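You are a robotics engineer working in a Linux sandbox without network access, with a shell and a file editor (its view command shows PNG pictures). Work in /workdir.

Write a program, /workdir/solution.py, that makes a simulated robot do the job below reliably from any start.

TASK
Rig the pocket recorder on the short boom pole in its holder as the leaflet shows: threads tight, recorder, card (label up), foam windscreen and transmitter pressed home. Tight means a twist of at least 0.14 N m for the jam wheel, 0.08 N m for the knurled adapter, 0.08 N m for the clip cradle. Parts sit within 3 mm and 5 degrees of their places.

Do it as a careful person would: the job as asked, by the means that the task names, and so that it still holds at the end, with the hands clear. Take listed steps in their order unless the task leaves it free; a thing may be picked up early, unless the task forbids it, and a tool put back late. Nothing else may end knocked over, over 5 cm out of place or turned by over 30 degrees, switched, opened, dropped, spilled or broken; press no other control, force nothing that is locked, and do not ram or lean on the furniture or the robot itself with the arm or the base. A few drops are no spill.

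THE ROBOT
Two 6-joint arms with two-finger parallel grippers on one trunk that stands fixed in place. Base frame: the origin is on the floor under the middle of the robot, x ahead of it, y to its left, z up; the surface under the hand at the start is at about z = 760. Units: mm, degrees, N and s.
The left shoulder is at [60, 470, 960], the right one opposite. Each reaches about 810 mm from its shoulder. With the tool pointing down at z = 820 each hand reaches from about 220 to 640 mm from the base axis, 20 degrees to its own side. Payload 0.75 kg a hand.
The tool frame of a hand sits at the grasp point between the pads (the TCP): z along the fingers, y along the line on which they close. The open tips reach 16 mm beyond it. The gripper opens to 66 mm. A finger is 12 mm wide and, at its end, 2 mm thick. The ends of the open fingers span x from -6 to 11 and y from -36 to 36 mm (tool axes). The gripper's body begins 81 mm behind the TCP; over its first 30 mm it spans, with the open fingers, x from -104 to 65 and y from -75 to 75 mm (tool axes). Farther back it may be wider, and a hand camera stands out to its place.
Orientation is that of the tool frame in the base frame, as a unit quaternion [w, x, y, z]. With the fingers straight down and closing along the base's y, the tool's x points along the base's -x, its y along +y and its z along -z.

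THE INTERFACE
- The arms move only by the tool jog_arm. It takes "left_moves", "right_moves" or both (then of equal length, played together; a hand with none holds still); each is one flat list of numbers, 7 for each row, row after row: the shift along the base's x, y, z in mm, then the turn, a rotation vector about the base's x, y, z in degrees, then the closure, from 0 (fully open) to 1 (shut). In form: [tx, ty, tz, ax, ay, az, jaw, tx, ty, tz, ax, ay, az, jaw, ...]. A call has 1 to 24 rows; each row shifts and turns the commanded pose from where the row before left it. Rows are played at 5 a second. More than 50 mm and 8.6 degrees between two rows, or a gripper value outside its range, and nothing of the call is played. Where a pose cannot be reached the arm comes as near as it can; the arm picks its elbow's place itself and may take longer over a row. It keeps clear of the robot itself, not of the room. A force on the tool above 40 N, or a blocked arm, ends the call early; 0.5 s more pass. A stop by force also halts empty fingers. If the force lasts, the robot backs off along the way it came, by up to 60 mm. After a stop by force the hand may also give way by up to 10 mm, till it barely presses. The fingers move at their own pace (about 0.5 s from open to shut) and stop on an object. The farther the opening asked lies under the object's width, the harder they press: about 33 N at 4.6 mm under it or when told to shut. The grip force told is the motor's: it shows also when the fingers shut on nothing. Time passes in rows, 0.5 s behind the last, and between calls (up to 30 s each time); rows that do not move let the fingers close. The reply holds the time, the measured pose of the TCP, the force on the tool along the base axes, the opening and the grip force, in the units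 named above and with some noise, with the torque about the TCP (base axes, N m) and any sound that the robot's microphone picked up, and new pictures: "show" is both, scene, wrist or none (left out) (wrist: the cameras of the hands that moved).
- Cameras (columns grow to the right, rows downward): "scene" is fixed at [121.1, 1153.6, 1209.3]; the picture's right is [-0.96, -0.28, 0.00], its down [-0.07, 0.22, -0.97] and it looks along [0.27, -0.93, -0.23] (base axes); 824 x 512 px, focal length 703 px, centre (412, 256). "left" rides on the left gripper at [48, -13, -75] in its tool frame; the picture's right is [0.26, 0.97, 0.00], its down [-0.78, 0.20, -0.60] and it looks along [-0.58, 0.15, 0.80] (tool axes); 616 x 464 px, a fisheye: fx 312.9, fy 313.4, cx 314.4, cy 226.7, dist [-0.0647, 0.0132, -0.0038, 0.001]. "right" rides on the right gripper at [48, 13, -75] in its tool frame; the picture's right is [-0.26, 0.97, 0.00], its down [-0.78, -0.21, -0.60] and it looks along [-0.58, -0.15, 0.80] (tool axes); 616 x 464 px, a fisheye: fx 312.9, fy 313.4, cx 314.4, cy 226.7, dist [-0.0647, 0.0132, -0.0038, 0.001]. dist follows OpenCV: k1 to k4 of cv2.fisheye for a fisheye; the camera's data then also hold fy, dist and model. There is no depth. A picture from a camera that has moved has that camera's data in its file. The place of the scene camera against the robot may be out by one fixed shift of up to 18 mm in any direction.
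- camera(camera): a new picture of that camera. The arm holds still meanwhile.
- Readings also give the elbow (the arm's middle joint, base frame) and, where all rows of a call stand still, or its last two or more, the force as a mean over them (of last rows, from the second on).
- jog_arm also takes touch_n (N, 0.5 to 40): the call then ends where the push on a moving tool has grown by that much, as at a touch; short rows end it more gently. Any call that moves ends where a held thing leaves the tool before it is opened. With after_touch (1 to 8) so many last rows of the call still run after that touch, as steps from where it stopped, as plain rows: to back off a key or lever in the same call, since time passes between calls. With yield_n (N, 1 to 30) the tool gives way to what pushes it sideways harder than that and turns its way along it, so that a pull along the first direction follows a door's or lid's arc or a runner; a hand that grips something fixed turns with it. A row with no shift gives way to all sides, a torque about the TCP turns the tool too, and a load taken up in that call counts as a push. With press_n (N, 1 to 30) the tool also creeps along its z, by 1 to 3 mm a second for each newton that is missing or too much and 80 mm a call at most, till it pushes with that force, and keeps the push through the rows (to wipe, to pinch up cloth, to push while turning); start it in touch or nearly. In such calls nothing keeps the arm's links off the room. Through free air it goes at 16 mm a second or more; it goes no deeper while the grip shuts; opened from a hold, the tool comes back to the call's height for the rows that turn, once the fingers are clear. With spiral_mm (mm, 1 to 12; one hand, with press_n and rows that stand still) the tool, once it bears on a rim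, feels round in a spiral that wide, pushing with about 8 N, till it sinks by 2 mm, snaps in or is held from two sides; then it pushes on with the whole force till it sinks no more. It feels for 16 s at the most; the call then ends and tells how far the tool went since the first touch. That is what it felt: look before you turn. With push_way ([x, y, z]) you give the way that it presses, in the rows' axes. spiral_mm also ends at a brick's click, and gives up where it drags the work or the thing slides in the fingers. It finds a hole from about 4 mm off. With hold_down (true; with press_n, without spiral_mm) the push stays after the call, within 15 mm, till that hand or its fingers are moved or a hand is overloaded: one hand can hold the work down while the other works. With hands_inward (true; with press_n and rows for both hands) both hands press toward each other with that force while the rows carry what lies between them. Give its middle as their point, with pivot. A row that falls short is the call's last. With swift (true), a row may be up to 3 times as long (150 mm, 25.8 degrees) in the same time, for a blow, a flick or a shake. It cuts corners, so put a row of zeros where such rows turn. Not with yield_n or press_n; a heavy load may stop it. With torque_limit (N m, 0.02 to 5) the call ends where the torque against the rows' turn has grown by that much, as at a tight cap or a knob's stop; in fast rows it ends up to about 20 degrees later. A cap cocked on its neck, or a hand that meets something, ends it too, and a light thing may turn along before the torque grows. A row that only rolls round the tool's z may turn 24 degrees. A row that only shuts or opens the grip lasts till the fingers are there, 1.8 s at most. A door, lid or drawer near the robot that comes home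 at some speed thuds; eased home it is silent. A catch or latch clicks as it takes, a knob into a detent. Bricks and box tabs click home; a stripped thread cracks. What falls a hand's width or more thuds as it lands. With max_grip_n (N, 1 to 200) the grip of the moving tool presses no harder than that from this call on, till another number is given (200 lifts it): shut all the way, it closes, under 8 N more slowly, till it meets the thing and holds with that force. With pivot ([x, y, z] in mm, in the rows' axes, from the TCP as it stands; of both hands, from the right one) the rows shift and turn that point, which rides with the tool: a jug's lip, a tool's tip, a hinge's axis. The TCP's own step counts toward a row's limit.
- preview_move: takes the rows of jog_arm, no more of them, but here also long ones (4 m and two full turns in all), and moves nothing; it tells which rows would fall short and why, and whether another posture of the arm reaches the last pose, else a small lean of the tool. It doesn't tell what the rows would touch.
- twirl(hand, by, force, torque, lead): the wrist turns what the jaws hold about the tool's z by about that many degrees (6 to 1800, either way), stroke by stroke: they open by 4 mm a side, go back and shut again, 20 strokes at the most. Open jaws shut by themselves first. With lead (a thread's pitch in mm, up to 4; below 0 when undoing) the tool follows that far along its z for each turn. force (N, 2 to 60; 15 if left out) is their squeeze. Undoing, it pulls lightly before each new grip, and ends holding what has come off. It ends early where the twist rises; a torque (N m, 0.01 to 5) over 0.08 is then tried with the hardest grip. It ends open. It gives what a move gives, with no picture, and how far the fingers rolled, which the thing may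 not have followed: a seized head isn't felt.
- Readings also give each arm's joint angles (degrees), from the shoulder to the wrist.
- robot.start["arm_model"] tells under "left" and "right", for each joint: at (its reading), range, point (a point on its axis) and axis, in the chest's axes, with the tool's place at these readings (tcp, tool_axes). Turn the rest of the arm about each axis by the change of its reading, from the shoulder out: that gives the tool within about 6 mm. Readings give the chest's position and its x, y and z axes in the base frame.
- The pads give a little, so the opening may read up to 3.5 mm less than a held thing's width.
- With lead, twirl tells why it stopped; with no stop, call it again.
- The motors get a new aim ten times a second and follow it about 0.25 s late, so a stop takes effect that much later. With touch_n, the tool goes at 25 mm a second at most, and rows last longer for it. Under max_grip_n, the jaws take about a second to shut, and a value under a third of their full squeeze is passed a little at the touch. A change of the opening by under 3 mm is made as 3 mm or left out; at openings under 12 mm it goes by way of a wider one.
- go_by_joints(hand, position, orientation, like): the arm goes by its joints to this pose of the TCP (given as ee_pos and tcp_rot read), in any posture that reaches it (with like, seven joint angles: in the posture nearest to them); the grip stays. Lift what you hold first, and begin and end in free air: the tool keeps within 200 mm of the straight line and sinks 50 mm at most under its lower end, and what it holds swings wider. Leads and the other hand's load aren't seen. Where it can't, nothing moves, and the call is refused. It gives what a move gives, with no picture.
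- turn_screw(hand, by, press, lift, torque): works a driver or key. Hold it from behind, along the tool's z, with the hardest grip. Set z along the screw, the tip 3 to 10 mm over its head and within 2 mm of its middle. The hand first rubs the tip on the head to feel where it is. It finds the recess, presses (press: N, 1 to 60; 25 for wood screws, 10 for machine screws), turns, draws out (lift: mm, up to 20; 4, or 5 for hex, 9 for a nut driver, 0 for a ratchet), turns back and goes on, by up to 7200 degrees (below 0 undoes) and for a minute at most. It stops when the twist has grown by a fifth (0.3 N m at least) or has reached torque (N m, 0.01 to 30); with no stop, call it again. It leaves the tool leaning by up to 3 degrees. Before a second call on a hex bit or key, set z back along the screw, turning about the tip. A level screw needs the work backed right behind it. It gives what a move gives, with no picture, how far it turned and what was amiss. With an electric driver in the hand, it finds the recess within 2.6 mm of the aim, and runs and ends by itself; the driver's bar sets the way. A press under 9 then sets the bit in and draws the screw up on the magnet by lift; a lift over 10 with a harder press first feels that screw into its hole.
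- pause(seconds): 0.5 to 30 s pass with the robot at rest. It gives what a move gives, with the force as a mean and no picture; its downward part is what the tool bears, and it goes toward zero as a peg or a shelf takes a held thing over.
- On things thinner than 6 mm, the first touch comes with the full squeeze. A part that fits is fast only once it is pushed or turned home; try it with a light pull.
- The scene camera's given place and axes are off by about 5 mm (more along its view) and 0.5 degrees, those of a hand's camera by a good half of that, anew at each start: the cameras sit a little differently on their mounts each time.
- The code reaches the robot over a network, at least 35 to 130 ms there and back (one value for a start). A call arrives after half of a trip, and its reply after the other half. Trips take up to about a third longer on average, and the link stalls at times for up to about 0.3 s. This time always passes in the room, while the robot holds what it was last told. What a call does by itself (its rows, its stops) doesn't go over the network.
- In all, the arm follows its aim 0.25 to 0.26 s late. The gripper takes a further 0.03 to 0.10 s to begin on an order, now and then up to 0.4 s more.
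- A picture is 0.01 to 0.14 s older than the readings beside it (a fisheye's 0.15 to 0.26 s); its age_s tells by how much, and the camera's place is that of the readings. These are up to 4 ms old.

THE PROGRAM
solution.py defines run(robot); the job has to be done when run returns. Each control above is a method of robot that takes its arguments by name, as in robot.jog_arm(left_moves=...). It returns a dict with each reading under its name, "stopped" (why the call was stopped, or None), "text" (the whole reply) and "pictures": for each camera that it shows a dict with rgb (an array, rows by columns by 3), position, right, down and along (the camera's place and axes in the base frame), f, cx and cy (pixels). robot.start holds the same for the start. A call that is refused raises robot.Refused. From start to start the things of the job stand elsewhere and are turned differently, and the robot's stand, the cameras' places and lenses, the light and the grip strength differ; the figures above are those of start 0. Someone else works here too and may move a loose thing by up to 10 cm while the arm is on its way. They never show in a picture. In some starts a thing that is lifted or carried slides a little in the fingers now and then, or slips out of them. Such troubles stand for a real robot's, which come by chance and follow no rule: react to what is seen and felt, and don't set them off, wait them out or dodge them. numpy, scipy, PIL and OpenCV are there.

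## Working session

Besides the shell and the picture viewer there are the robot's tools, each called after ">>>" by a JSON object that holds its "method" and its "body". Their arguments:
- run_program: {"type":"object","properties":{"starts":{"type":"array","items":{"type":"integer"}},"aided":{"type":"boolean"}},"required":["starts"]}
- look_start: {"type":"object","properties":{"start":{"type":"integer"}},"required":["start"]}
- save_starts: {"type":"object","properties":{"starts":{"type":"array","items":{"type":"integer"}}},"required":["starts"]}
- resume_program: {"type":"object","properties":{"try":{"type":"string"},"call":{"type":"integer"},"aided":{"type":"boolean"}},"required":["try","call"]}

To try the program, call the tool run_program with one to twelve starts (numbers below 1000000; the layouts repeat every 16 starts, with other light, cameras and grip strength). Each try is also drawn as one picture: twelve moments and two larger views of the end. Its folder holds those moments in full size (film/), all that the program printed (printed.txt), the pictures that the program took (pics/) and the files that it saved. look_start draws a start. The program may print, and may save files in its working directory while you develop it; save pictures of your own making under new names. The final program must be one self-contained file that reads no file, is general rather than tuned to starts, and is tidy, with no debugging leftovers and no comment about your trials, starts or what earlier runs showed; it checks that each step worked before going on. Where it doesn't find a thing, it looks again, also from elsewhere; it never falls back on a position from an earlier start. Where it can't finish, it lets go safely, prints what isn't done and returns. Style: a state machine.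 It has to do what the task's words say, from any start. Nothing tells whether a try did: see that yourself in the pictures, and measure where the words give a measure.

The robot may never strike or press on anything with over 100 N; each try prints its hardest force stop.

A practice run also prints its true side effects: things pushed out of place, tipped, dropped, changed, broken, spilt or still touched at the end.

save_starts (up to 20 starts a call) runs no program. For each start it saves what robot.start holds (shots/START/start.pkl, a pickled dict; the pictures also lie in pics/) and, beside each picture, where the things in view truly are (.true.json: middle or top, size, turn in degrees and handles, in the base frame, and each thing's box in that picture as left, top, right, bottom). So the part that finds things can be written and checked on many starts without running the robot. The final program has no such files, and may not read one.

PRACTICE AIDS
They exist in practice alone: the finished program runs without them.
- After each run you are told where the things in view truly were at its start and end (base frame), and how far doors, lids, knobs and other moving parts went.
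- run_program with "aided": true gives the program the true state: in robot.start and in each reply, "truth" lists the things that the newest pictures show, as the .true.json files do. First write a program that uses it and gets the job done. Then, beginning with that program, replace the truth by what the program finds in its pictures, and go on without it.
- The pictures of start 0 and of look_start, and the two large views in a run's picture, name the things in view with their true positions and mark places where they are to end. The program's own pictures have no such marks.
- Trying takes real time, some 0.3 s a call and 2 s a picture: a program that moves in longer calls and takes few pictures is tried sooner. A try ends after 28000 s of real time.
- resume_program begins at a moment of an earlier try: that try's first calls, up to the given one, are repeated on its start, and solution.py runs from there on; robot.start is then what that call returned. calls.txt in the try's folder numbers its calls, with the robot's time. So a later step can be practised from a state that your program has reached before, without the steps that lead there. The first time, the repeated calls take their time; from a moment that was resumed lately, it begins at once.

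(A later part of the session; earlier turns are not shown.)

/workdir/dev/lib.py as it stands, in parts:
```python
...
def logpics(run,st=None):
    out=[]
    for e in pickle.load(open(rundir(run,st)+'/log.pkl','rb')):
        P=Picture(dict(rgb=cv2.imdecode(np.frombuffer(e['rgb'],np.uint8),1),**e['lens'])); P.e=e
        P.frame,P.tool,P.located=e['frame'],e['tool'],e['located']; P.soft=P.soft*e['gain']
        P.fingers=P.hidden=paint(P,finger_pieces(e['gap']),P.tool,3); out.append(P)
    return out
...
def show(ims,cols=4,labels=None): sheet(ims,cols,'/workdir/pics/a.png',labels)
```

```bash
cd /workdir/dev; cat lib.py t6.py t7.py s.sh n.sh ed.py; ./n.sh 041_start15 200 | tail -90
```

```text
import glob,pickle,json,os,sys,time
for _f in sorted(glob.glob('/workdir/src/*.py')): exec(compile(open(_f).read(),_f,'exec'))
from tools import sheet,save,zoom,truth,start
np.set_printoptions(linewidth=200,suppress=True,precision=2)
def told(d): return pose(d['position'],Rotation.from_matrix(np.column_stack([d['right'],d['down'],d['along']])).as_matrix())
def oldlog(run): return pickle.load(open(glob.glob(f'/workdir/runs/{run}*/log.pkl')[0],'rb'))
def pics(name='loc004'):
    out=[]
    for e in pickle.load(open(f'/workdir/dev/{name}.pkl','rb')):
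        P=Picture(e['data']); P.frame=e['frame']; P.e=e; out.append(P)
    return out
def plane(P,frame,u0,u1,v0,v1,res,gamma=1.0,tick=10):
    """picture resampled on the xy plane of frame"""
    us=np.arange(u0,u1,res); vs=np.arange(v1,v0,-res); U,V=np.meshgrid(us,vs)
    px=P.pixels(apply(frame,np.stack([U,V,0*U],-1).reshape(-1,3))).reshape(U.shape+(2,)).astype(np.float32)
    im=cv2.remap(P.rgb,px[...,0],px[...,1],cv2.INTER_CUBIC); im=(255*(im/255.)**gamma).astype(np.uint8)
    for u in range(int(math.ceil(u0/tick))*tick,int(u1),tick):
        x=int((u-u0)/res); cv2.line(im,(x,0),(x,8),(255,255,0),1); cv2.putText(im,str(u),(x-10,20),0,0.38,(255,255,0),1,cv2.LINE_AA)
        for v in range(int(math.ceil(v0/tick))*tick,int(v1),tick): im[max(0,int((v1-v)/res)-1):int((v1-v)/res)+1,max(0,x-1):x+1]=(255,0,255)
    for v in range(int(math.ceil(v0/tick))*tick,int(v1),tick):
        y=int((v1-v)/res); cv2.line(im,(0,y),(8,y),(255,255,0),1); cv2.putText(im,str(v),(10,y+4),0,0.38,(255,255,0),1,cv2.LINE_AA)
    return im
def draw(P,items,z=3,size=None,gamma=0.8,reach=2,covers=()):
    """zoomed overlay of [(pieces,frame)]"""
    Es=[Edges(P,p,f,reach,covers) for p,f in items]; Es=[e for e in Es if e.count]
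    px=np.vstack([e.pixels for e in Es]) if Es else np.array([[0,0],[616,464]]); c=(px.min(0)+px.max(0))/2
    size=size or 400; z=min(6,size/(np.ptp(px,axis=0).max()+24)); o=c-size/2/z
    M=np.array([[1/z,0,o[0]],[0,1/z,o[1]]]); im=cv2.warpAffine(P.rgb,M,(size,size),flags=cv2.INTER_CUBIC|cv2.WARP_INVERSE_MAP)
    im=(255*(im/255.)**gamma).astype(np.uint8)
    for e in Es:
        for p,s,of in zip(e.pixels,e.strength,e.offset):
            u=((p-o)*z*4).round().astype(int); cv2.circle(im,tuple(map(int,u)),4,(0,255,255) if s>.25 and abs(of)<1 else (255,0,255),-1,cv2.LINE_AA,2)
    return im
def balance(P):
    g=is_green(P.soft); P.soft=P.soft*(np.array([140,180,148])/np.median(P.soft[g],axis=0)).astype(np.float32)
def rundir(run,st=None): return sorted(glob.glob(f'/workdir/runs/{run:03d}_start{st if st is not None else "*"}'))[0]
def logpics(run,st=None):
    out=[]
    for e in pickle.load(open(rundir(run,st)+'/log.pkl','rb')):
        P=Picture(dict(rgb=cv2.imdecode(np.frombuffer(e['rgb'],np.uint8),1),**e['lens'])); P.e=e
        P.frame,P.tool,P.located=e['frame'],e['tool'],e['located']; P.soft=P.soft*e['gain']
        P.fingers=P.hidden=paint(P,finger_pieces(e['gap']),P.tool,3); out.append(P)
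    return out
NAMES={'wheel':'jam wheel','adapter':'knurled adapter','cradle':'clip cradle','recorder':'pocket recorder','card':'recorder card','foam':'foam windscreen','transmitter':'plug-in transmitter'}
def true_places(st):
    T=truth(st%16); b=np.array(T['work board']['centre'],float); b[2]=771
    return {k:(np.array(T[v]['centre'])-b,T[v]['yaw'],T[v]['tilt']) for k,v in NAMES.items()}
def note(*a): print(*a)
def off_truth(*a): return ''
class FakeRobot:
    def __init__(s,st): s.start=start(st)
def true_frames(st):
    T=true_places(st); out={}
    out['holder']=flat(75.3,.2,0,0); out['stud']=flat(75.3,.2,0,0)
    def put(n,up,yaw_dir,axis):
        F=resting(n,up,T[n][0][:2],0.0); d=F[:3,axis]; out[n]=squared_up(n,resting(n,up,T[n][0][:2],yaw_dir-math.degrees(math.atan2(d[1],d[0]))))
    put('wheel',EZ,0,0); put('adapter',EY,T['adapter'][1]-90,2); put('cradle',TAIL_DOWN if T['cradle'][2]>10 else EZ,T['cradle'][1]+90,1)
    put('recorder',EZ,T['recorder'][1]+90,1); put('card',EZ,180,1); put('foam',EY,0,2); put('transmitter',EY,180,2)
    return out
def fake(st,cls=None):
    B=(cls or Handler)(FakeRobot(st)); T=truth(st); b=np.array(T['work board']['centre'],float); b[2]=771; B.board=b
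    for h in B.hands.values(): h.calibration.terms[:3]=b
    B.parts=true_frames(st); B.fixtures=boxes_at(np.eye(4),[((-112,-100),(266,298),(0,16)),((-83,-67),(-300,-260),(0,14))])
    return B
def held(run,st,name):
    L=logpics(run,st); return [(i,P,L[i+1].e['seat'] if i+1<len(L) else P.e['seat']) for i,P in enumerate(L) if P.e['load']==name]
def show(ims,cols=4,labels=None): sheet(ims,cols,'/workdir/pics/a.png',labels)
from t4 import *
def load(run,st,call):
    s=pickle.load(open(rundir(run,st)+f'/state_{call}.pkl','rb')); B=fake(st%16,Rigger)
    for k in ('board','parts','fixtures','out','to_turn','fitted','upset','stop_yaw'): setattr(B,k,s[k])
    for side,d in s['hands'].items():
        h=B.hands[side]; h.kinematics.__dict__.update(d.pop('kin')); h.calibration.__dict__.update(d.pop('cal')); h.__dict__.update(d)
    return B
if __name__=='__main__':
    B=load(41,11,951)
    for f,h in B.fixtures: print(f[:3,3],h)
    print(B.parts['card']); print({k:v[:3,3] for k,v in B.parts.items()})
    tools,cost=grips('card'); ways,wo=ways_of(B,'card')
    for h in B.hands.values():
        print(h.side,B.ease_of_taking(h,'card',B.parts['card'][None],tools,2.1)[0].round(1)); print(B.ease(h,ways[None]@tools[:,None,None],10,B.boxes('card',*wo))[:,0].round(1))
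from t6 import *
B=load(41,11,951); h=B.hands['right']; print(h.kinematics.limits.T, h.kinematics.crank)
tools,cost=grips('card'); at=B.parts['card']@tools
steps=np.stack([at @ pose((0.0, 0.0, -50.0)), at, shifted(at, (0.0, 0.0, 35.0))], axis=1); q=h.calibration.joints(steps)
for i in range(0,52,1):
    s=h.kinematics.slack(q[i])
    if s.min()>-8: print(i,at[i,:3,2],at[i,:3,0],s.round(1),q[i,s.argmin()].round(0),room_for(steps[i],hand_balls(18),B.boxes('card')[1:]).round(1))
L=logpics(41,12); idx=[i for i,P in enumerate(L) if 624<P.e['call']<640]; print(idx)
B=load(41,12,624); Ps=[L[i] for i in idx[:3]]; spot=apply(B.parts['recorder'],middle_of('recorder')); print(spot)
for fallen in (False,True):
    f=search('recorder',Ps,B.covers('recorder','holder'),spot,35,fallen); print(f.merit,f.quality,f.frame[:3,3],yaw_of(f.frame),tilt_of(f.frame))
show([draw(P,[(SHAPES['recorder'],f.frame)]) for P in Ps],3)
#!/bin/bash
# summary of a run: states with call numbers, troubles, stops
for d in /workdir/runs/${1}_*; do echo "== $(basename $d) $(grep -c CHECKPOINT $d/notes.txt) states; last: $(grep CHECKPOINT $d/notes.txt | tail -1 | cut -c12-)"; grep -e TROUBLE -e '^   call' -e Error $d/notes.txt | grep -v "None \['heard: snap'\]" | sed 's/(the readings.*//; s/; the commanded.*//' | cut -c1-${2:-150} | head -${3:-12}; done
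#!/bin/bash
grep -v -e '^look.*True' -e tight/ $(ls -d /workdir/runs/${1:-}* | tail -1)/notes.txt | sed 's/np.float64//g;s/None//;s/  */ /g;s/ spin.*gap/ gap/' | cut -c1-${2:-150}
def sub(f,a,b):
    f='/workdir/src/'+f if '/' not in f else f
    import glob
    f=glob.glob(f+'*')[0]
    s=open(f).read(); assert s.count(a)>=1,(f,a); open(f,'w').write(s.replace(a,b))
enter 0 0 860 [ 0.1 0.3 27.5 1.6 0.2 0.6] F [-1.2 -3.6 -1.3] 57.1
TROUBLE 862 set on the foam the foam did not go into its place 
 TRUE foam windscreen [443.0, -320.0, 923.0] -178.0 96
CHECKPOINT 863 set on the foam t=1318
inspect foam [-0.1 0.5 -0.3 -0.1 0. -0. ] 0.56 0.87 57.1 TRUTH [ 1.1 -1.6 0.3] tilt 90/94
sight [-0.3 0.6 -0.1 -0. -0. 0. ] 0.64 0.03
inspect foam [ 0.1 -0.3 0.4 -0.7 -0.1 0.3] 0.46 0.87 57.1 TRUTH [ 0.4 -1.3 -0.2] tilt 89/94
sight [-0.7 0.4 0.1 -0.1 -0. 0. ] 0.59 0.11
inspect foam [ 0. -0.3 0. 0.8 0. -0.1] 0.52 0.88 57.1 TRUTH [ 0.7 -1.8 -0.7] tilt 90/94
sight [-0.4 -0.4 0.8 0. 0. -0. ] 0.44 0.14
near 876 [-0.4 -0.1 27.5 -0. 0. 1. ] F [-1.4 -1.5 -1.4] 57.1
enter 0 0 877 [ 0.4 -0.1 27.6 0.7 0.1 0.9] F [ 0. -3. 0.5] 57.1
enter 0 0 878 [ 0.5 -0.2 27.6 1.2 0. 0.7] F [-0.8 -3.1 -0.1] 57.1
enter 0 0 879 [ 0.9 0.2 27.4 0.2 0.1 1.3] F [ 1. -2.7 0.3] 57.1
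enter 0 1 880 [ 1.5 -0. 27.8 0.5 0. 1.4] F [4.1 0.1 0.4] 57.1
enter 0 2 881 [ 2. 0.2 27.8 0.5 -0. 1.5] F [-0.4 -2.8 -1.4] 57.1
enter 0 1 882 [ 2. 0.2 27.9 0.8 -0.1 1.4] F [-0.5 -2.1 -0.5] 57.1
enter 0 0 883 [ 1.9 -0.2 28.1 1.5 -0.2 1. ] F [ 2.4 -2.2 0.2] 57.1
inspect foam [ 0. 0.1 0.1 -0.9 -0.1 0.1] 0.45 0.87 57.1 TRUTH [ 1.1 -2.2 -0.1] tilt 89/94
sight [-0.8 0.2 0.3 0. -0. 0. ] 0.46 0.11
inspect foam [-0. 0. -0.2 0.7 0.1 -0.2] 0.53 0.87 57.1 TRUTH [ 0.3 -1.8 -0.1] tilt 91/95
sight [-0.5 -0.2 1. 0. 0. -0. ] 0.43 0.15
near 895 [-0.1 -0.4 27.6 0.7 0.1 0.5] F [ 4. 1.8 -0.6] 57.1
enter 0 0 896 [ 0.3 0.1 27.2 -0.5 0.1 1.3] F [-0.7 -2.1 -0.4] 57.1
enter 0 0 897 [-0.1 -0.2 27.3 -0.1 0.2 1. ] F [ 1.9 -1.1 -1.1] 57.1
enter 0 0 898 [ 0.9 0.4 27.2 -0.9 0.2 1.7] F [ 0.6 -0.1 -1.2] 57.1
enter 0 1 899 [ 1.4 0.1 27.3 -0.6 0.1 1.7] F [ 3.4 -0.6 -1.5] 57.1
enter 0 2 900 [ 0.2 -0. 27.2 -0.6 -0.2 1.5] F [-0.6 -2.6 -2.3] 57.1
enter 0 1 901 [ 1.4 0.2 27.1 -0.8 0.1 1.9] F [ 1.3 -0.8 -0.6] 57.1
enter 0 0 902 [ 1.1 -0.1 27.4 -0.2 -0.2 1.5] F [2.3 0.1 0.8] 57.1
inspect foam [-0. 0.1 0.1 -0.6 -0. 0.1] 0.47 0.87 57.1 TRUTH [ 1.2 -1.9 0.2] tilt 89/94
sight [-0.6 0.3 1. 0. 0. -0.1] 0.48 0.11
inspect foam [-0. 0.1 -0.3 0.8 0. -0. ] 0.54 0.87 57.1 TRUTH [ 1.2 -1.3 -0.5] tilt 91/95
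sight [-0.2 -0.4 0.6 0. -0. 0. ] 0.49 0.14
near 917 [ 0.3 0. 28. 2.4 -0. 0.2] F [ 1.2 0.2 -0.8] 57.1
enter 0 0 918 [ 1.7 -0.4 28. 3.5 -0.1 0.2] F [ 3.7 -0.2 1.9] 57.1
enter 0 0 919 [ 1.9 0.1 27.7 1.2 0. 1.4] F [ 1.9 -1.8 0.7] 57.1
enter 0 0 920 [ 1.9 -0.2 27.7 2. -0.2 1. ] F [ 1.9 -0.7 0.4] 57.1
enter 0 1 921 [ 2.3 -0. 27.7 1.5 -0. 1.4] F [-0.4 -1.6 0.5] 57.1
enter 0 2 922 [ 2.7 0.1 28. 1.4 -0.3 1.6] F [ 2.2 -1.3 -0.5] 57.1
enter 0 1 923 [ 2.2 0.1 28. 1.6 -0.1 1.4] F [ 1.1 -2.6 -0.1] 57.1
enter 0 0 924 [ 2.5 -0.2 27.9 2.6 -0.2 1. ] F [ 2.5 -1.4 1.3] 57.1
inspect foam [-0.1 0.2 -0. -0.3 0.2 -0.1] 0.54 0.87 57.1 TRUTH [ 1. -2.2 -0.3] tilt 90/94
sight [-0.9 0.6 0.1 -0. -0. -0.1] 0.45 0.1
inspect foam [ 0. -0.8 0.6 -0.4 -0.1 -0.2] 0.56 0.87 57.1 TRUTH [ 0.5 -2.2 -0.8] tilt 91/96
sight [ 0.2 -0.5 0.3 0. 0. 0. ] 0.47 0.14
near 939 [-2.6 -0.4 28.4 2.6 -0.2 -1.8] F [ 1.8 -0.2 -0.5] 57.1
enter 0 0 940 [-0.5 -0.1 28.2 1.8 -0.4 -0.7] F [ 3.1 -1.6 1.4] 57.1
enter 0 0 941 [-0.6 -0.4 28.2 2.7 -0.4 -1.2] F [ 4.9 -1. 0. ] 57.1
enter 0 0 942 [-1. -0.6 28.5 3.8 -0.5 -1.8] F [ 1.9 -2. -0.4] 57.1
enter 0 1 943 [-1. 0.2 28.1 1.1 -0.3 -0.5] F [ 0.3 -2.9 -1.3] 57.1
enter 0 2 944 [-0.8 0. 27.8 0.2 -0.5 0.2] F [-4.4 -5.6 -3.5] 57.1
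enter 0 1 945 [-0.6 -0.1 28.4 1.8 -1.1 -0.6] F [ 0.8 -3.2 -0.5] 57.1
enter 0 0 946 [-0.8 -0.2 28. 2.8 -0.9 -1.1] F [ 0.5 -4.1 -1. ] 57.1
TROUBLE 948 set on the foam the foam did not go into its place 
inspect foam [ 0.1 0.3 -0.4 0.4 -0.1 0.1] 0.53 0.87 57.1 TRUTH [-0.4 -1.7 -1.1] tilt 90/95
 TRUE foam windscreen [405.0, -389.0, 792.0] 150.0 90
CHECKPOINT 963 set on the foam t=1460
find foam 35.0 (array([ 54. , -170. , 20.9]), array([-0., 1., 0.]), 0.38, 'TRUTH [ 0.9 -1.4 0.2] tilt 89/90')
front 60.369152 63.202114
front 85.90626 41.912872
front 143.61375 163.68356
front 72.366974 60.666508
TROUBLE 985 set on the foam the front of the foam was not seen 
 TRUE foam windscreen [405.0, -389.0, 792.0] 150.0 90
CHECKPOINT 990 set on the foam t=1505
find foam 35.0 (array([ 54.2, -170.6, 20.6]), array([ 0., 1., -0.]), 0.39, 'TRUTH [ 0.6 -1.7 -1.3] tilt 92/90')
front 69.03996 62.1833
front 87.92946 41.485935
front 156.11855 139.22514
front 161.78976 153.52383
TROUBLE 1016 set on the foam the front of the foam was not seen 
 TRUE foam windscreen [422.0, -331.0, 792.0] 136.0 90
CHECKPOINT 1021 set on the foam t=1571
find foam 35.0 (array([ 44.1, -123.7, 21.1]), array([-0., 1., -0.]), 0.27, 'TRUTH [ 2. -8.7 -0. ] tilt 90/90')
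find foam 200.0 (array([ 75.4, -115.2, 19.7]), array([-0., 1., 0.]), 0.48, 'TRUTH [ 0.6 -1.3 -1. ] tilt 89/90')
find foam 35.0 (array([ 75.5, -115.6, 20.5]), array([-0., 1., -0.]), 0.43, 'TRUTH [ 0.3 -1.2 -0.7] tilt 90/90')
front 75.58154 88.88267
front 102.15144 47.843704
front 61.98733 69.745705
front 102.96386 75.24472
TROUBLE 1063 set on the foam the front of the foam was not seen 
 TRUE foam windscreen [422.0, -331.0, 792.0] 136.0 90
CHECKPOINT 1068 set on the foam t=1674
find foam 35.0 (array([ 75.3, -115.7, 20.7]), array([-0., 1., -0.]), 0.47, 'TRUTH [ 0.3 -1.6 -0.9] tilt 91/90')
front 59.646263 64.28776
front 98.21945 50.453773
front 70.05029 73.03172
front 98.954575 82.6525
TROUBLE 1094 set on the foam the front of the foam was not seen 
```

```bash
cd /workdir/dev; ./n.sh 041_start15 170 | grep -n -e CHECKPOINT -e TROUBLE -e 'call' -e plan -e 'front' -e 'find ' | sed -n 1,70p; ./n.sh 041_start15 170 | awk '/CHECKPOINT.*keep the rig/,/TROUBLE 862/' | head -60
```

```text
1:CHECKPOINT 0 find the parts t=0
10:CHECKPOINT 40 start the wheel t=56
12:find wheel 35.0 (array([-33.4, -38.9, 0.4]), array([ 0., -0., 1.]), 0.89, 'TRUTH [-0.2 0.1 0. ] tilt 1/0')
13:plan wheel right grip [ 0. 0. -1.] [1. 0.3 0. ] 47.0 direct 
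29:CHECKPOINT 84 tighten the wheel t=131
45:CHECKPOINT 219 start the adapter t=369
47:find adapter 35.0 (array([-109.2, 97.1, 9.4]), array([-0., 1., -0.]), (0.53), 'TRUTH [-0.2 1.4 0.2] tilt 90/90')
48:plan adapter right grip [ 0. -1. 0.2] [0. 0.2 1. ] 18.0 relay (array([ -23.1, -106.1, 9.1]), array([0., 1., 0.]))
53:find adapter 35.0 (array([ -20.1, -105. , 9.3]), array([ 0., 1., -0.]), (0.51), 'TRUTH [ 0.4 -0.1 0.1] tilt 90/90')
54:plan adapter right grip [ 0. -0.7 -0.7] [-0. 0.7 -0.7] 18.0 direct 
60: call 277 jog_arm stopped in row 4 (right hand): the force on the tool passed its limit at 40 N (the readings are from after the stop); the commanded pose is now the meas
69:CHECKPOINT 291 tighten the adapter t=479
83:CHECKPOINT 434 start the cradle t=697
85:find cradle 35.0 (array([-69.8, 265.9, -0.5]), array([ 0., -0., 1.]), (0.41), 'TRUTH [ 0.4 1.5 -0.3] tilt 0/0')
86:plan cradle right grip [ 0. 0.1 -1. ] [-0. 1. 0.1] 58.4 direct 
100:CHECKPOINT 484 tighten the cradle t=773
110:CHECKPOINT 607 set in the recorder t=934
111:find recorder 35.0 (array([ 43.5, -145.3, 0.1]), array([-0., 0., 1.]), 0.7, 'TRUTH [8.3 9.3 0.2] tilt 0/0')
112:plan recorder right grip [ 0. 0. -1.] [-0. 1. 0.] 52.0 direct 
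131:CHECKPOINT 652 press the recorder home t=1009
141: call 664 jog_arm ['heard: snap']
146:CHECKPOINT 674 set in the card t=1041
147:find card 35.0 (array([ -76.5, -280.9, 3. ]), array([-0., -0., 1.]), 0.55, 'TRUTH [-1.1 -0.9 1. ] tilt 1/0')
148:front 0.0
149:front 0.7619047619047619
150:plan card right grip [ 0. 0. -1.] [-1. 0. -0.] 2.1 direct 
169:CHECKPOINT 723 press the card home t=1111
180: call 734 jog_arm ['heard: snap']
186:CHECKPOINT 751 keep the rig tight t=1152
187:CHECKPOINT 752 set on the foam t=1152
188:find foam 35.0 (array([ 52.2, -301.5, 20.9]), array([-0., 1., -0.]), 0.47, 'TRUTH [ 0.5 -1.8 -0.4] tilt 90/90')
189:front 41.751457 75.34422
190:plan foam right grip [ 0. -1. 0.2] [ 0. -0.2 -1. ] 58.0 direct 
244:TROUBLE 862 set on the foam the foam did not go into its place 
246:CHECKPOINT 863 set on the foam t=1318
297:TROUBLE 948 set on the foam the foam did not go into its place 
300:CHECKPOINT 963 set on the foam t=1460
301:find foam 35.0 (array([ 54. , -170. , 20.9]), array([-0., 1., 0.]), 0.38, 'TRUTH [ 0.9 -1.4 0.2] tilt 89/90')
302:front 60.369152 63.202114
303:front 85.90626 41.912872
304:front 143.61375 163.68356
305:front 72.366974 60.666508
306:TROUBLE 985 set on the foam the front of the foam was not seen 
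308:CHECKPOINT 990 set on the foam t=1505
309:find foam 35.0 (array([ 54.2, -170.6, 20.6]), array([ 0., 1., -0.]), 0.39, 'TRUTH [ 0.6 -1.7 -1.3] tilt 92/90')
310:front 69.03996 62.1833
311:front 87.92946 41.485935
312:front 156.11855 139.22514
313:front 161.78976 153.52383
314:TROUBLE 1016 set on the foam the front of the foam was not seen 
316:CHECKPOINT 1021 set on the foam t=1571
317:find foam 35.0 (array([ 44.1, -123.7, 21.1]), array([-0., 1., -0.]), 0.27, 'TRUTH [ 2. -8.7 -0. ] tilt 90/90')
318:find foam 200.0 (array([ 75.4, -115.2, 19.7]), array([-0., 1., 0.]), 0.48, 'TRUTH [ 0.6 -1.3 -1. ] tilt 89/90')
319:find foam 35.0 (array([ 75.5, -115.6, 20.5]), array([-0., 1., -0.]), 0.43, 'TRUTH [ 0.3 -1.2 -0.7] tilt 90/90')
320:front 75.58154 88.88267
321:front 102.15144 47.843704
322:front 61.98733 69.745705
323:front 102.96386 75.24472
324:TROUBLE 1063 set on the foam the front of the foam was not seen 
326:CHECKPOINT 1068 set on the foam t=1674
327:find foam 35.0 (array([ 75.3, -115.7, 20.7]), array([-0., 1., -0.]), 0.47, 'TRUTH [ 0.3 -1.6 -0.9] tilt 91/90')
328:front 59.646263 64.28776
329:front 98.21945 50.453773
330:front 70.05029 73.03172
331:front 98.954575 82.6525
332:TROUBLE 1094 set on the foam the front of the foam was not seen 
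CHECKPOINT 751 keep the rig tight t=1152
CHECKPOINT 752 set on the foam t=1152
find foam 35.0 (array([ 52.2, -301.5, 20.9]), array([-0., 1., -0.]), 0.47, 'TRUTH [ 0.5 -1.8 -0.4] tilt 90/90')
front 41.751457 75.34422
plan foam right grip [ 0. -1. 0.2] [ 0. -0.2 -1. ] 58.0 direct 
refit foam [ 0.4 -1.1 -0.6 -3.6 0.9 0.9] 0.57 1.0 TRUTH [-0.1 -1. -0.1] tilt 87/90
take foam [ 1.1 -0.1 0.4 0.3 0.4 -0. ] [ 1.9 -0.4 1.2]
inspect foam [-0.2 -1.3 1.3 -0.6 -0.2 -0.4] 0.58 0.83 38.2 TRUTH [ 1.6 -1.6 -0.6] tilt 86/90
inspect foam [-0.1 0.5 -0.3 -0.1 -0.2 -0.3] 0.54 0.83 38.2 TRUTH [-0. -0.7 0.6] tilt 90/94
sight [-0.1 0.3 -0. -0. -0. 0. ] 0.65 0.02
inspect foam [ 0.6 0. 0.2 -1.1 -0.1 -0.3] 0.45 0.87 57.1 TRUTH [ 0.1 -1.4 -0.1] tilt 89/94
sight [-0.2 0.5 0.1 -0.1 -0. -0. ] 0.4 0.12
inspect foam [ 0. -1. 0.4 0.5 -0.2 -0.2] 0.57 0.88 57.1 TRUTH [ 1. -1.7 -0.5] tilt 90/95
sight [-1. 0.5 1.2 0. -0. -0.1] 0.45 0.15
near 789 [ 0.6 0.4 28. 1. -0.3 -1. ] F [-1.9 -2. -0.4] 57.1
enter 0 0 790 [ 1.8 0.2 27.8 1.9 -0.6 -1. ] F [-2.3 -3.8 0.9] 57.1
enter 0 0 791 [ 1.9 -0.1 28.1 2.9 -0.4 -1.6] F [-2.6 -3.3 -0.4] 57.1
enter 0 0 792 [ 3.4 0.3 28. 1.2 -0.2 -0.3] F [ 3.9 -0.7 0.6] 57.1
enter 0 1 793 [ 2.8 0.3 27.8 1.4 -0.5 -0.5] F [ 2.5 -1.8 -1.2] 57.1
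enter 0 2 794 [ 2.6 0.5 27.7 1.3 -0.1 -0.5] F [-2.3 -3.7 -1.3] 57.1
enter 0 1 795 [ 2.8 0.4 27.9 1.7 -0.4 -0.6] F [ 2.4 -2.3 0.7] 57.1
enter 0 0 796 [ 2.2 0. 27.9 2.7 -0.3 -1.3] F [ 1.5 -1. -0.2] 57.1
inspect foam [ 0.1 0.1 -0.1 0.3 -0.1 0.1] 0.56 0.88 57.1 TRUTH [ 0.9 -2.3 -0.3] tilt 90/95
sight [-1.2 0.3 0.4 0.1 -0. 0. ] 0.53 0.11
inspect foam [ 0. -0. -0.1 0.2 0.2 -0. ] 0.48 0.88 57.1 TRUTH [ 1.3 -2. -0.7] tilt 90/94
sight [-0.3 -0.3 0.8 0. -0. 0.2] 0.52 0.15
near 811 [-0.2 -0.1 27.5 -0.6 0.2 2.1] F [ 0. -1.3 -1.2] 57.1
enter 0 0 812 [ 0.5 -0.4 27.3 0.1 -0.4 2. ] F [ 0.2 -1.8 0.3] 57.1
enter 0 0 813 [ 0.5 -0.6 27.3 0.6 -0.4 1.8] F [ 0.3 -1.7 -0.3] 57.1
enter 0 0 814 [ 1.2 0.2 27.2 -0.5 -0.3 2.6] F [-1.8 -3. -0.5] 57.1
enter 0 1 815 [ 1.3 -0.3 27.5 0.3 -0.4 2.2] F [ 0. -1.9 -0.5] 57.1
enter 0 2 816 [ 2.1 -0. 27.2 -0. -0.3 2.6] F [ 3.4 -1. -0.8] 57.1
enter 0 1 817 [ 1.4 -0.1 27.2 0.1 -0.5 2.4] F [-1.5 -2.5 -1. ] 57.1
enter 0 0 818 [ 1.7 -0.4 27.3 0.8 -0.5 2.1] F [ 1.3 -1.8 0.6] 57.1
inspect foam [-0. 0. -0. 0. -0.1 0.1] 0.45 0.88 57.1 TRUTH [ 0.5 -1.3 -1. ] tilt 90/95
sight [-0.3 0.8 0.4 -0. -0. 0.2] 0.47 0.12
inspect foam [-0. 0.2 -0.1 -0.2 0.2 -0. ] 0.54 0.88 57.1 TRUTH [ 0.6 -1.2 -0. ] tilt 91/95
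sight [-0.1 -0.2 0.5 0. -0. 0.2] 0.47 0.15
near 831 [-1.4 0.6 26.7 0.1 -0.1 0.8] F [-2.9 -0.9 -1.7] 57.1
enter 0 0 832 [ 0. 0.6 26.7 0.5 -0.2 1. ] F [-0.9 -2.4 0.6] 57.1
enter 0 0 833 [ 0.6 0.1 26.7 1.3 -0.2 0.8] F [ 0.3 -0.8 -0.1] 57.1
enter 0 0 834 [ 0.8 -0.1 26.8 1.8 -0.2 0.5] F [ 2.4 -1.3 0.4] 57.1
enter 0 1 835 [ 0.5 -0.3 26.7 0.8 -0.2 1. ] F [ 1.6 -0.3 -0.1] 57.1
enter 0 2 836 [ 0.2 -0.2 26.4 -0.1 -0.3 1.6] F [ 1.6 -1.8 -1.1] 57.1
enter 3.5 1 837 [ 0.2 0.2 26.1 -0.9 0.2 2. ] F [ 0. -4.6 -0.7] 57.1
enter 3.5 0 838 [ 0.3 0. 26. -0.8 0.2 2. ] F [ 3. -3.9 1. ] 57.1
inspect foam [-0. 0. 0.1 -0.5 0. -0.1] 0.46 0.87 57.1 TRUTH [ 0.8 -1.1 0.1] tilt 89/94
sight [-0.6 -0.8 0.5 -0.1 -0. -0.1] 0.53 0.1
inspect foam [ 0. -0.1 -0. 0.4 -0. 0.1] 0.54 0.88 57.1 TRUTH [ 1.1 -1.2 -0.8] tilt 90/95
sight [ 0.2 -0.4 0.1 0. -0. 0.2] 0.54 0.15
near 853 [-0.6 -0.2 27.7 -0.3 -0.1 1.5] F [-1.2 -2.4 -0.8] 57.1
enter 0 0 854 [-0.5 0.3 27.5 -0.8 0.3 1.8] F [ 0.2 -3.5 -0.9] 57.1
enter 0 0 855 [-0.7 0.4 27.5 -0.6 -0. 1.6] F [-2.7 -5. -1.2] 57.1
enter 0 0 856 [-0.7 0.2 27.5 -0.1 0.2 1.3] F [-2. -4.7 -1.2] 57.1
enter 0 1 857 [ 0.5 0.2 27.6 -0.1 -0. 1.7] F [ 1. -1. -0.7] 57.1
enter 0 2 858 [ 0.7 0.9 27.7 -0.1 0. 1.6] F [-0.5 -2.6 -1. ] 57.1
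enter 0 1 859 [ 0.8 0.4 27.8 1. -0.2 1.1] F [-2.7 -4.2 -1.1] 57.1
enter 0 0 860 [ 0.1 0.3 27.5 1.6 0.2 0.6] F [-1.2 -3.6 -1.3] 57.1
TROUBLE 862 set on the foam the foam did not go into its place 
```

```bash
cd /workdir/dev; for r in 041_start10 041_start0 039_start*; do :; done; for d in 041_start10 041_start0; do echo == $d; ./n.sh $d 170 | awk '/CHECKPOINT.*set on the foam/,/CHECKPOINT.*set in the trans/' | head -40; done
```

```text
== 041_start10
CHECKPOINT 781 set on the foam t=1219
find foam 35.0 (array([ 97.4, -301.5, 19.3]), array([-0., 1., 0.]), 0.57, 'TRUTH [-0.9 -1.3 -1.2] tilt 88/90')
front 58.939022 50.573837
front 22.671518 53.601273
plan foam right grip [ 0. -1. 0.2] [ 0. -0.2 -1. ] 58.0 direct 
refit foam [-0.1 -0.7 1. -4.7 0.8 0.7] 0.62 1.0 TRUTH [ 0.1 -1.1 -0. ] tilt 86/90
take foam [-0.2 -0.4 0.5 -0.4 -0.3 0.3] [ 1.6 0.6 -1.3]
inspect foam [-0.3 -0.6 0.8 -0.1 -0.4 0.4] 0.58 0.85 38.5 TRUTH [ 1.6 -1.8 -0.5] tilt 86/90
inspect foam [-0. -2.4 -0.5 -1.9 -0.3 0.2] 0.57 0.85 38.5 TRUTH [ 0.3 -0.9 0.2] tilt 88/92
sight [ 0. 0.2 0. -0. 0. 0. ] 0.58 0.02
inspect foam [ 0.8 0.1 -0.1 0.3 -0.3 -0.3] 0.52 0.88 57.0 TRUTH [ 0.5 -0.6 0. ] tilt 91/95
sight [-0.4 0.7 1.2 0. -0. -0. ] 0.45 0.1
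inspect foam [-0.2 0.3 -0.1 -0.4 -0.3 -0.6] 0.47 0.88 57.0 TRUTH [0.1 0. 0.3] tilt 89/94
sight [-0.6 -0.2 1.3 0. -0. -0.1] 0.46 0.12
near 821 [-0.3 -0.2 27.2 0.7 0.2 0. ] F [2.1 1.9 0.9] 57.0
enter 0 0 822 [ 0.3 -0.3 26.9 1.3 -0.3 -0.2] F [ 1.1 -1.7 -0.2] 57.0
enter 0 0 823 [ 0.7 -0.3 26.9 2. -0.2 -0.5] F [ 0.4 -1.8 0.2] 57.0
enter 0 0 824 [ 0.9 -0.2 27. 2.6 -0.4 -0.8] F [-0.9 -1.3 -0.6] 57.0
enter 0 1 825 [ 1. -0.9 26.1 1. -0. 0.5] F [ 2.2 -0.1 -0.6] 57.0
enter 2.5 1 826 [-2.2 -0.9 19.1 1.8 0.3 0.2] F [-0.9 -1.9 -3.5] 57.0
inspect foam [ 0.2 -2.5 -0.2 -3.9 0.3 0.6] 0.4 0.87 57.0 TRUTH [ 0.6 -0.7 0.8] tilt 88/92
 TRUE foam windscreen [437.0, -257.0, 918.0] -179.0 92
CHECKPOINT 829 press the foam home t=1292
press 1.25 830 [-1.8 -2.5 17.1 -0.4 -0. -0.2] F [-5.5 -5.7 -3.8] 57.0
press 1.25 831 [-1.5 -2.6 14.6 -0.4 0. -0.2] F [-4.7 -5.1 -1.5] 57.0
press 1.25 832 [-1.5 -2.5 11. -0.3 0.1 -0.4] F [-3.3 -4.8 -1.7] 57.0
press 1.25 833 [-1.4 -0.9 9.5 -0.3 0. -0.4] F [-1.1 -4. -4.3] 57.0
press 1.25 834 [-1.7 -1.3 6. -0.4 0.1 -0.1] F [-5.2 -6.3 -2.2] 57.0
press 1.25 835 [-1.2 -1.4 1.7 -0.1 -0. -0.2] F [-5.2 -4.6 -1.9] 57.0
press 1.25 836 [-1.3 -1.2 1.1 -0.2 -0.1 -0.4] F [-6. -5. -3.2] 57.0
press 2.35 837 [-1.1 -1. 0.8 -0.2 -0. -0.3] F [-5.3 -5.4 -4.5] 57.0
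press 3.45 838 [-0.9 -0.9 0.6 -0.2 -0. -0.2] F [-4.7 -5.5 -4.9] 57.0
 call 839 jog_arm ['heard: snap']
press 4.55 839 [-0.8 -1.1 -0.5 -0.3 -0.1 -0. ] F [-5.2 -8.6 -6.3] 57.0
recorder [-0.7 -1. 0.1 0. 0.1 -0. ] -179.9 0.67 stack [74.5 0.6] 0.6
fit foam [-0.2 0.5 0.1 0.9 -0.7 -0. ] 0.42
 TRUE clip cradle [437.0, -147.0, 902.0] -180.0 0
 TRUE foam windscreen [437.0, -239.0, 918.0] -180.0 90
CHECKPOINT 855 set in the transmitter t=1327
== 041_start0
CHECKPOINT 855 set on the foam t=1333
find foam 35.0 (array([ 96.7, -301.1, 20.3]), array([-0., 1., -0.]), 0.58, 'TRUTH [-1.5 -1.1 -0.9] tilt 90/90')
front 62.22718 51.92301
front 45.062992 68.62914
plan foam right grip [ 0. -1. 0.2] [ 0. -0.2 -1. ] 58.0 direct 
refit foam [ 0. 0.5 1.2 -2.5 0.6 0.7] 0.54 1.0 TRUTH [-0.3 -0.9 0.6] tilt 86/90
take foam [ 0.9 0. 0. 0.1 -0.4 0. ] [ 0.2 0. -0.5]
inspect foam [-0.1 -1.3 1.1 0.2 -0.2 -0.3] 0.44 0.83 38.7 TRUTH [ 0.3 -1.8 -0.7] tilt 86/90
inspect foam [-0.3 -0.8 0.7 -0.7 -0.2 -0.5] 0.57 0.83 38.7 TRUTH [-0.3 -0.9 -0.2] tilt 89/93
sight [-0.5 -0.1 -0.1 -0. -0. 0. ] 0.6 0.03
inspect foam [ 0.2 -0.2 0.1 -0.2 0.1 0.2] 0.6 0.88 57.2 TRUTH [-0.7 -1.5 -0.7] tilt 90/95
sight [-0.8 0.2 0.3 0. -0. -0. ] 0.42 0.15
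inspect foam [-0. -0.1 0.1 -0.1 0. 0.1] 0.51 0.88 57.2 TRUTH [ 0.1 -1.3 0.2] tilt 90/95
sight [-0.2 0. -0.1 -0. 0. -0.1] 0.44 0.16
near 894 [-1.3 -5.6 28.8 1.4 0.3 0.2] F [6.4 3.3 0.6] 57.2
enter 0 0 895 [-0.4 0.9 24.5 2.4 0.2 0.4] F [-10.1 -5.8 -5.9] 57.2
enter 0 0 896 [-0.3 1.2 25.3 2.2 0.2 0.4] F [-6.4 -5.3 -4.5] 57.2
enter 0.75 0 897 [-0.9 -1.2 23.7 2.8 0.1 0.2] F [2.6 1.5 1. ] 57.2
enter 0.75 0 898 [-0.3 2. 23.8 2.6 0.2 0.3] F [-10.9 -7.4 -5.7] 57.1
enter 2.5 0 899 [ 0.4 1.6 23.5 2.7 0.3 0.5] F [2.5 0.9 0.5] 57.1
enter 2.5 1 900 [-1.5 1.4 18.1 3.2 0.6 0.8] F [-2.5 -1.7 -2.7] 57.1
inspect foam [ 0.3 -5. 0.5 -9.6 -0.3 0.6] 0.4 0.86 57.1 TRUTH [ 0.1 -1. -0.2] tilt 83/90
 TRUE foam windscreen [512.0, -203.0, 918.0] 166.0 90
CHECKPOINT 903 press the foam home t=1408
press 1.25 904 [-0.8 -3.5 14.3 -0.2 0.2 -0.1] F [ 9.9 5.8 -1.1] 57.1
press 1.25 905 [-0.2 -2.9 12.7 -0.5 0. -0.3] F [-9.6 -7. -5. ] 57.1
press 1.25 906 [-0.2 0.3 10.6 -0.3 0.1 -0.1] F [-8.7 -7.6 -8.1] 57.1
press 1.25 907 [-0.1 -0. 5.7 -0. 0.3 -0.2] F [-9. -6.3 -3.4] 57.1
press 1.25 908 [ 0. -0. 1.6 -0.4 0.2 0.1] F [-9.7 -6.9 -3.4] 57.1
press 1.25 909 [-0. 0.2 1.2 -0.4 0.1 -0.2] F [-2. -1.6 -2.4] 57.1
press 2.35 910 [-0.2 0.1 1.3 -0.4 0.1 -0.2] F [-2.8 -5. -4.9] 57.1
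 call 911 jog_arm ['heard: snap']
press 3.45 911 [-0.7 -0.4 0.4 -0.2 0. -0.2] F [7.4 1.2 0.2] 57.1
recorder [ 0.3 -1. 0.8 -0.1 0.3 0. ] 166.1 0.67 stack [76.3 0.7] 0.42
fit foam [ 0.5 -0.6 0.2 -0.1 -0.4 -0.4] 0.35
 TRUE clip cradle [539.0, -97.0, 902.0] 166.0 0
 TRUE foam windscreen [517.0, -186.0, 918.0] 166.0 90
CHECKPOINT 927 set in the transmitter t=1446
```

```bash
cd /workdir/dev; cat > t8.py <<'E'
from t6 import *
L=logpics(41,15); idx=[i for i,P in enumerate(L) if 752<P.e['call']<835]; print([(i,L[i].e['call'],L[i].e['gap']) for i in idx])
ims=[L[i].rgb for i in idx[3:11]]
show(ims,3,[str(L[i].e['call']) for i in idx[3:11]])
E
python t8.py; grep -n -e '^77[0-9]' -e '^78[0-9]' /workdir/runs/041_start15/calls.txt | cut -c1-200 | head -30
```

```text
[(86, 755, 13.9), (87, 758, 13.9), (88, 761, 13.9), (89, 764, 66.1), (90, 773, 38.2), (91, 776, 38.2), (92, 779, 57.1), (93, 785, 57.1), (94, 801, 57.1), (95, 807, 57.1), (96, 823, 57.1), (97, 827, 57.1)]
770:770 1180.8 s jog_arm
771:771 1182.7 s jog_arm
772:772 1183.7 s jog_arm
773:773 1183.8 s camera
774:774 1188.6 s jog_arm
775:775 1189.6 s jog_arm
776:776 1189.7 s camera
777:777 1192.7 s jog_arm
778:778 1193.7 s jog_arm
779:779 1193.8 s camera
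780:780 1195.3 s jog_arm
781:781 1196.5 s jog_arm
782:782 1197.7 s jog_arm
783:783 1198.8 s jog_arm
784:784 1199.8 s jog_arm
785:785 1199.9 s camera
786:786 1201.4 s jog_arm
787:787 1202.6 s jog_arm
788:788 1203.8 s jog_arm
789:789 1205.0 s jog_arm
```

```bash
cd /workdir/dev; cat > t8.py <<'E'
from t6 import *
L=logpics(41,15); idx=[i for i,P in enumerate(L) if 963<P.e['call']<1016]; print([(i,L[i].e['call']) for i in idx])
ims=[L[i].rgb for i in idx[:8]]
show(ims,4,[str(L[i].e['call']) for i in idx[:8]])
E
python t8.py; cat shapefit.py; grep -i -A8 'side eff\|pushed' /workdir/runs/041_start15/*.txt | head -20; ls /workdir/runs/041_start15
```

```text
[(110, 966), (111, 969), (112, 972), (113, 975), (114, 979), (115, 982), (116, 985), (117, 993), (118, 996), (119, 999), (120, 1002), (121, 1006), (122, 1013)]
from lib import *
from scipy.optimize import least_squares
def poly(P,piece,frame):
    eye=apply(inverse(frame),P.frame[:3,3]); o=piece.outline(eye)
    if len(o)<3: return None
    s=np.roll(o,-1,0)-o; k=4 if len(o)<16 else 2
    return P.pixels(apply(frame,(o[:,None]+s[:,None]*np.linspace(0,1,k,endpoint=False)[:,None]).reshape(-1,3)))
def sdist(pts,pl):
    a=pl; d=np.roll(pl,-1,0)-pl; r=pts[:,None]-a; t=np.clip((r*d).sum(2)/((d*d).sum(1)+1e-9),0,1); e=r-t[...,None]*d
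    i=norm(e).argmin(1); e=e[np.arange(len(pts)),i]; return norm(e)*np.sign(e[:,0]*d[i,1]-e[:,1]*d[i,0])
def shapefit(build,p0,groups,spread=3.0,psig=2.0,reaches=(5,3,2,2)):
    """groups: list of [frame, pictures]"""
    names=list(p0); x=np.r_[[p0[n] for n in names],np.zeros(6*len(groups))]; x0=x.copy(); n=len(names)
    sp=np.concatenate([np.broadcast_to(g[2] if len(g)>2 else spread,6) for g in groups])
    fr=lambda x,k:nudged(groups[k][0],x[n+6*k:n+6*k+6])
    for reach in reaches:
        pcs=build(**dict(zip(names,x))); obs=[]
        for k,g in enumerate(groups):
            for P in g[1]:
                pk=pcs(P) if callable(pcs) else pcs
                E=Edges(P,pk,fr(x,k),reach)
                if E.count<5: continue
                pt=E.pixels+E.offset[:,None]*E.normals
                for o in np.unique(E.owners):
                    m=(E.owners==o)&(E.strength>0.2)
                    if m.any(): obs.append((k,P,o,pt[m],np.sqrt(E.strength[m])))
        def res(x):
            pcs=build(**dict(zip(names,x))); out=[]
            for k,P,o,pt,w in obs:
                pl=poly(P,(pcs(P) if callable(pcs) else pcs)[o],fr(x,k)); out.append(w*sdist(pt,pl) if pl is not None else 0*w)
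            return np.r_[np.concatenate(out),(x-x0)[:n]/psig*.3,(x-x0)[n:]/sp*.3]
        for it in range(3):
            r,J=jacobian(res,x,0.05); w=1/(1+(r/(0.3*reach))**2); w[-len(x):]=1
            x=x-np.linalg.solve((J*w[:,None]).T@J,(J*w[:,None]).T@r)
    print({k:round(float(v),2) for k,v in zip(names,x)},'med',np.median(np.abs(r)).round(2))
    return build(**dict(zip(names,x))),[fr(x,k) for k in range(len(groups))]
calls.txt
film
film.png
log.pkl
notes.txt
pics
printed.txt
reads.pkl
solution.py
state_0.pkl
state_1021.pkl
state_1068.pkl
state_219.pkl
state_291.pkl
state_40.pkl
state_434.pkl
state_484.pkl
state_607.pkl
state_652.pkl
state_674.pkl
state_723.pkl
state_751.pkl
state_752.pkl
state_84.pkl
state_863.pkl
state_963.pkl
state_990.pkl
```

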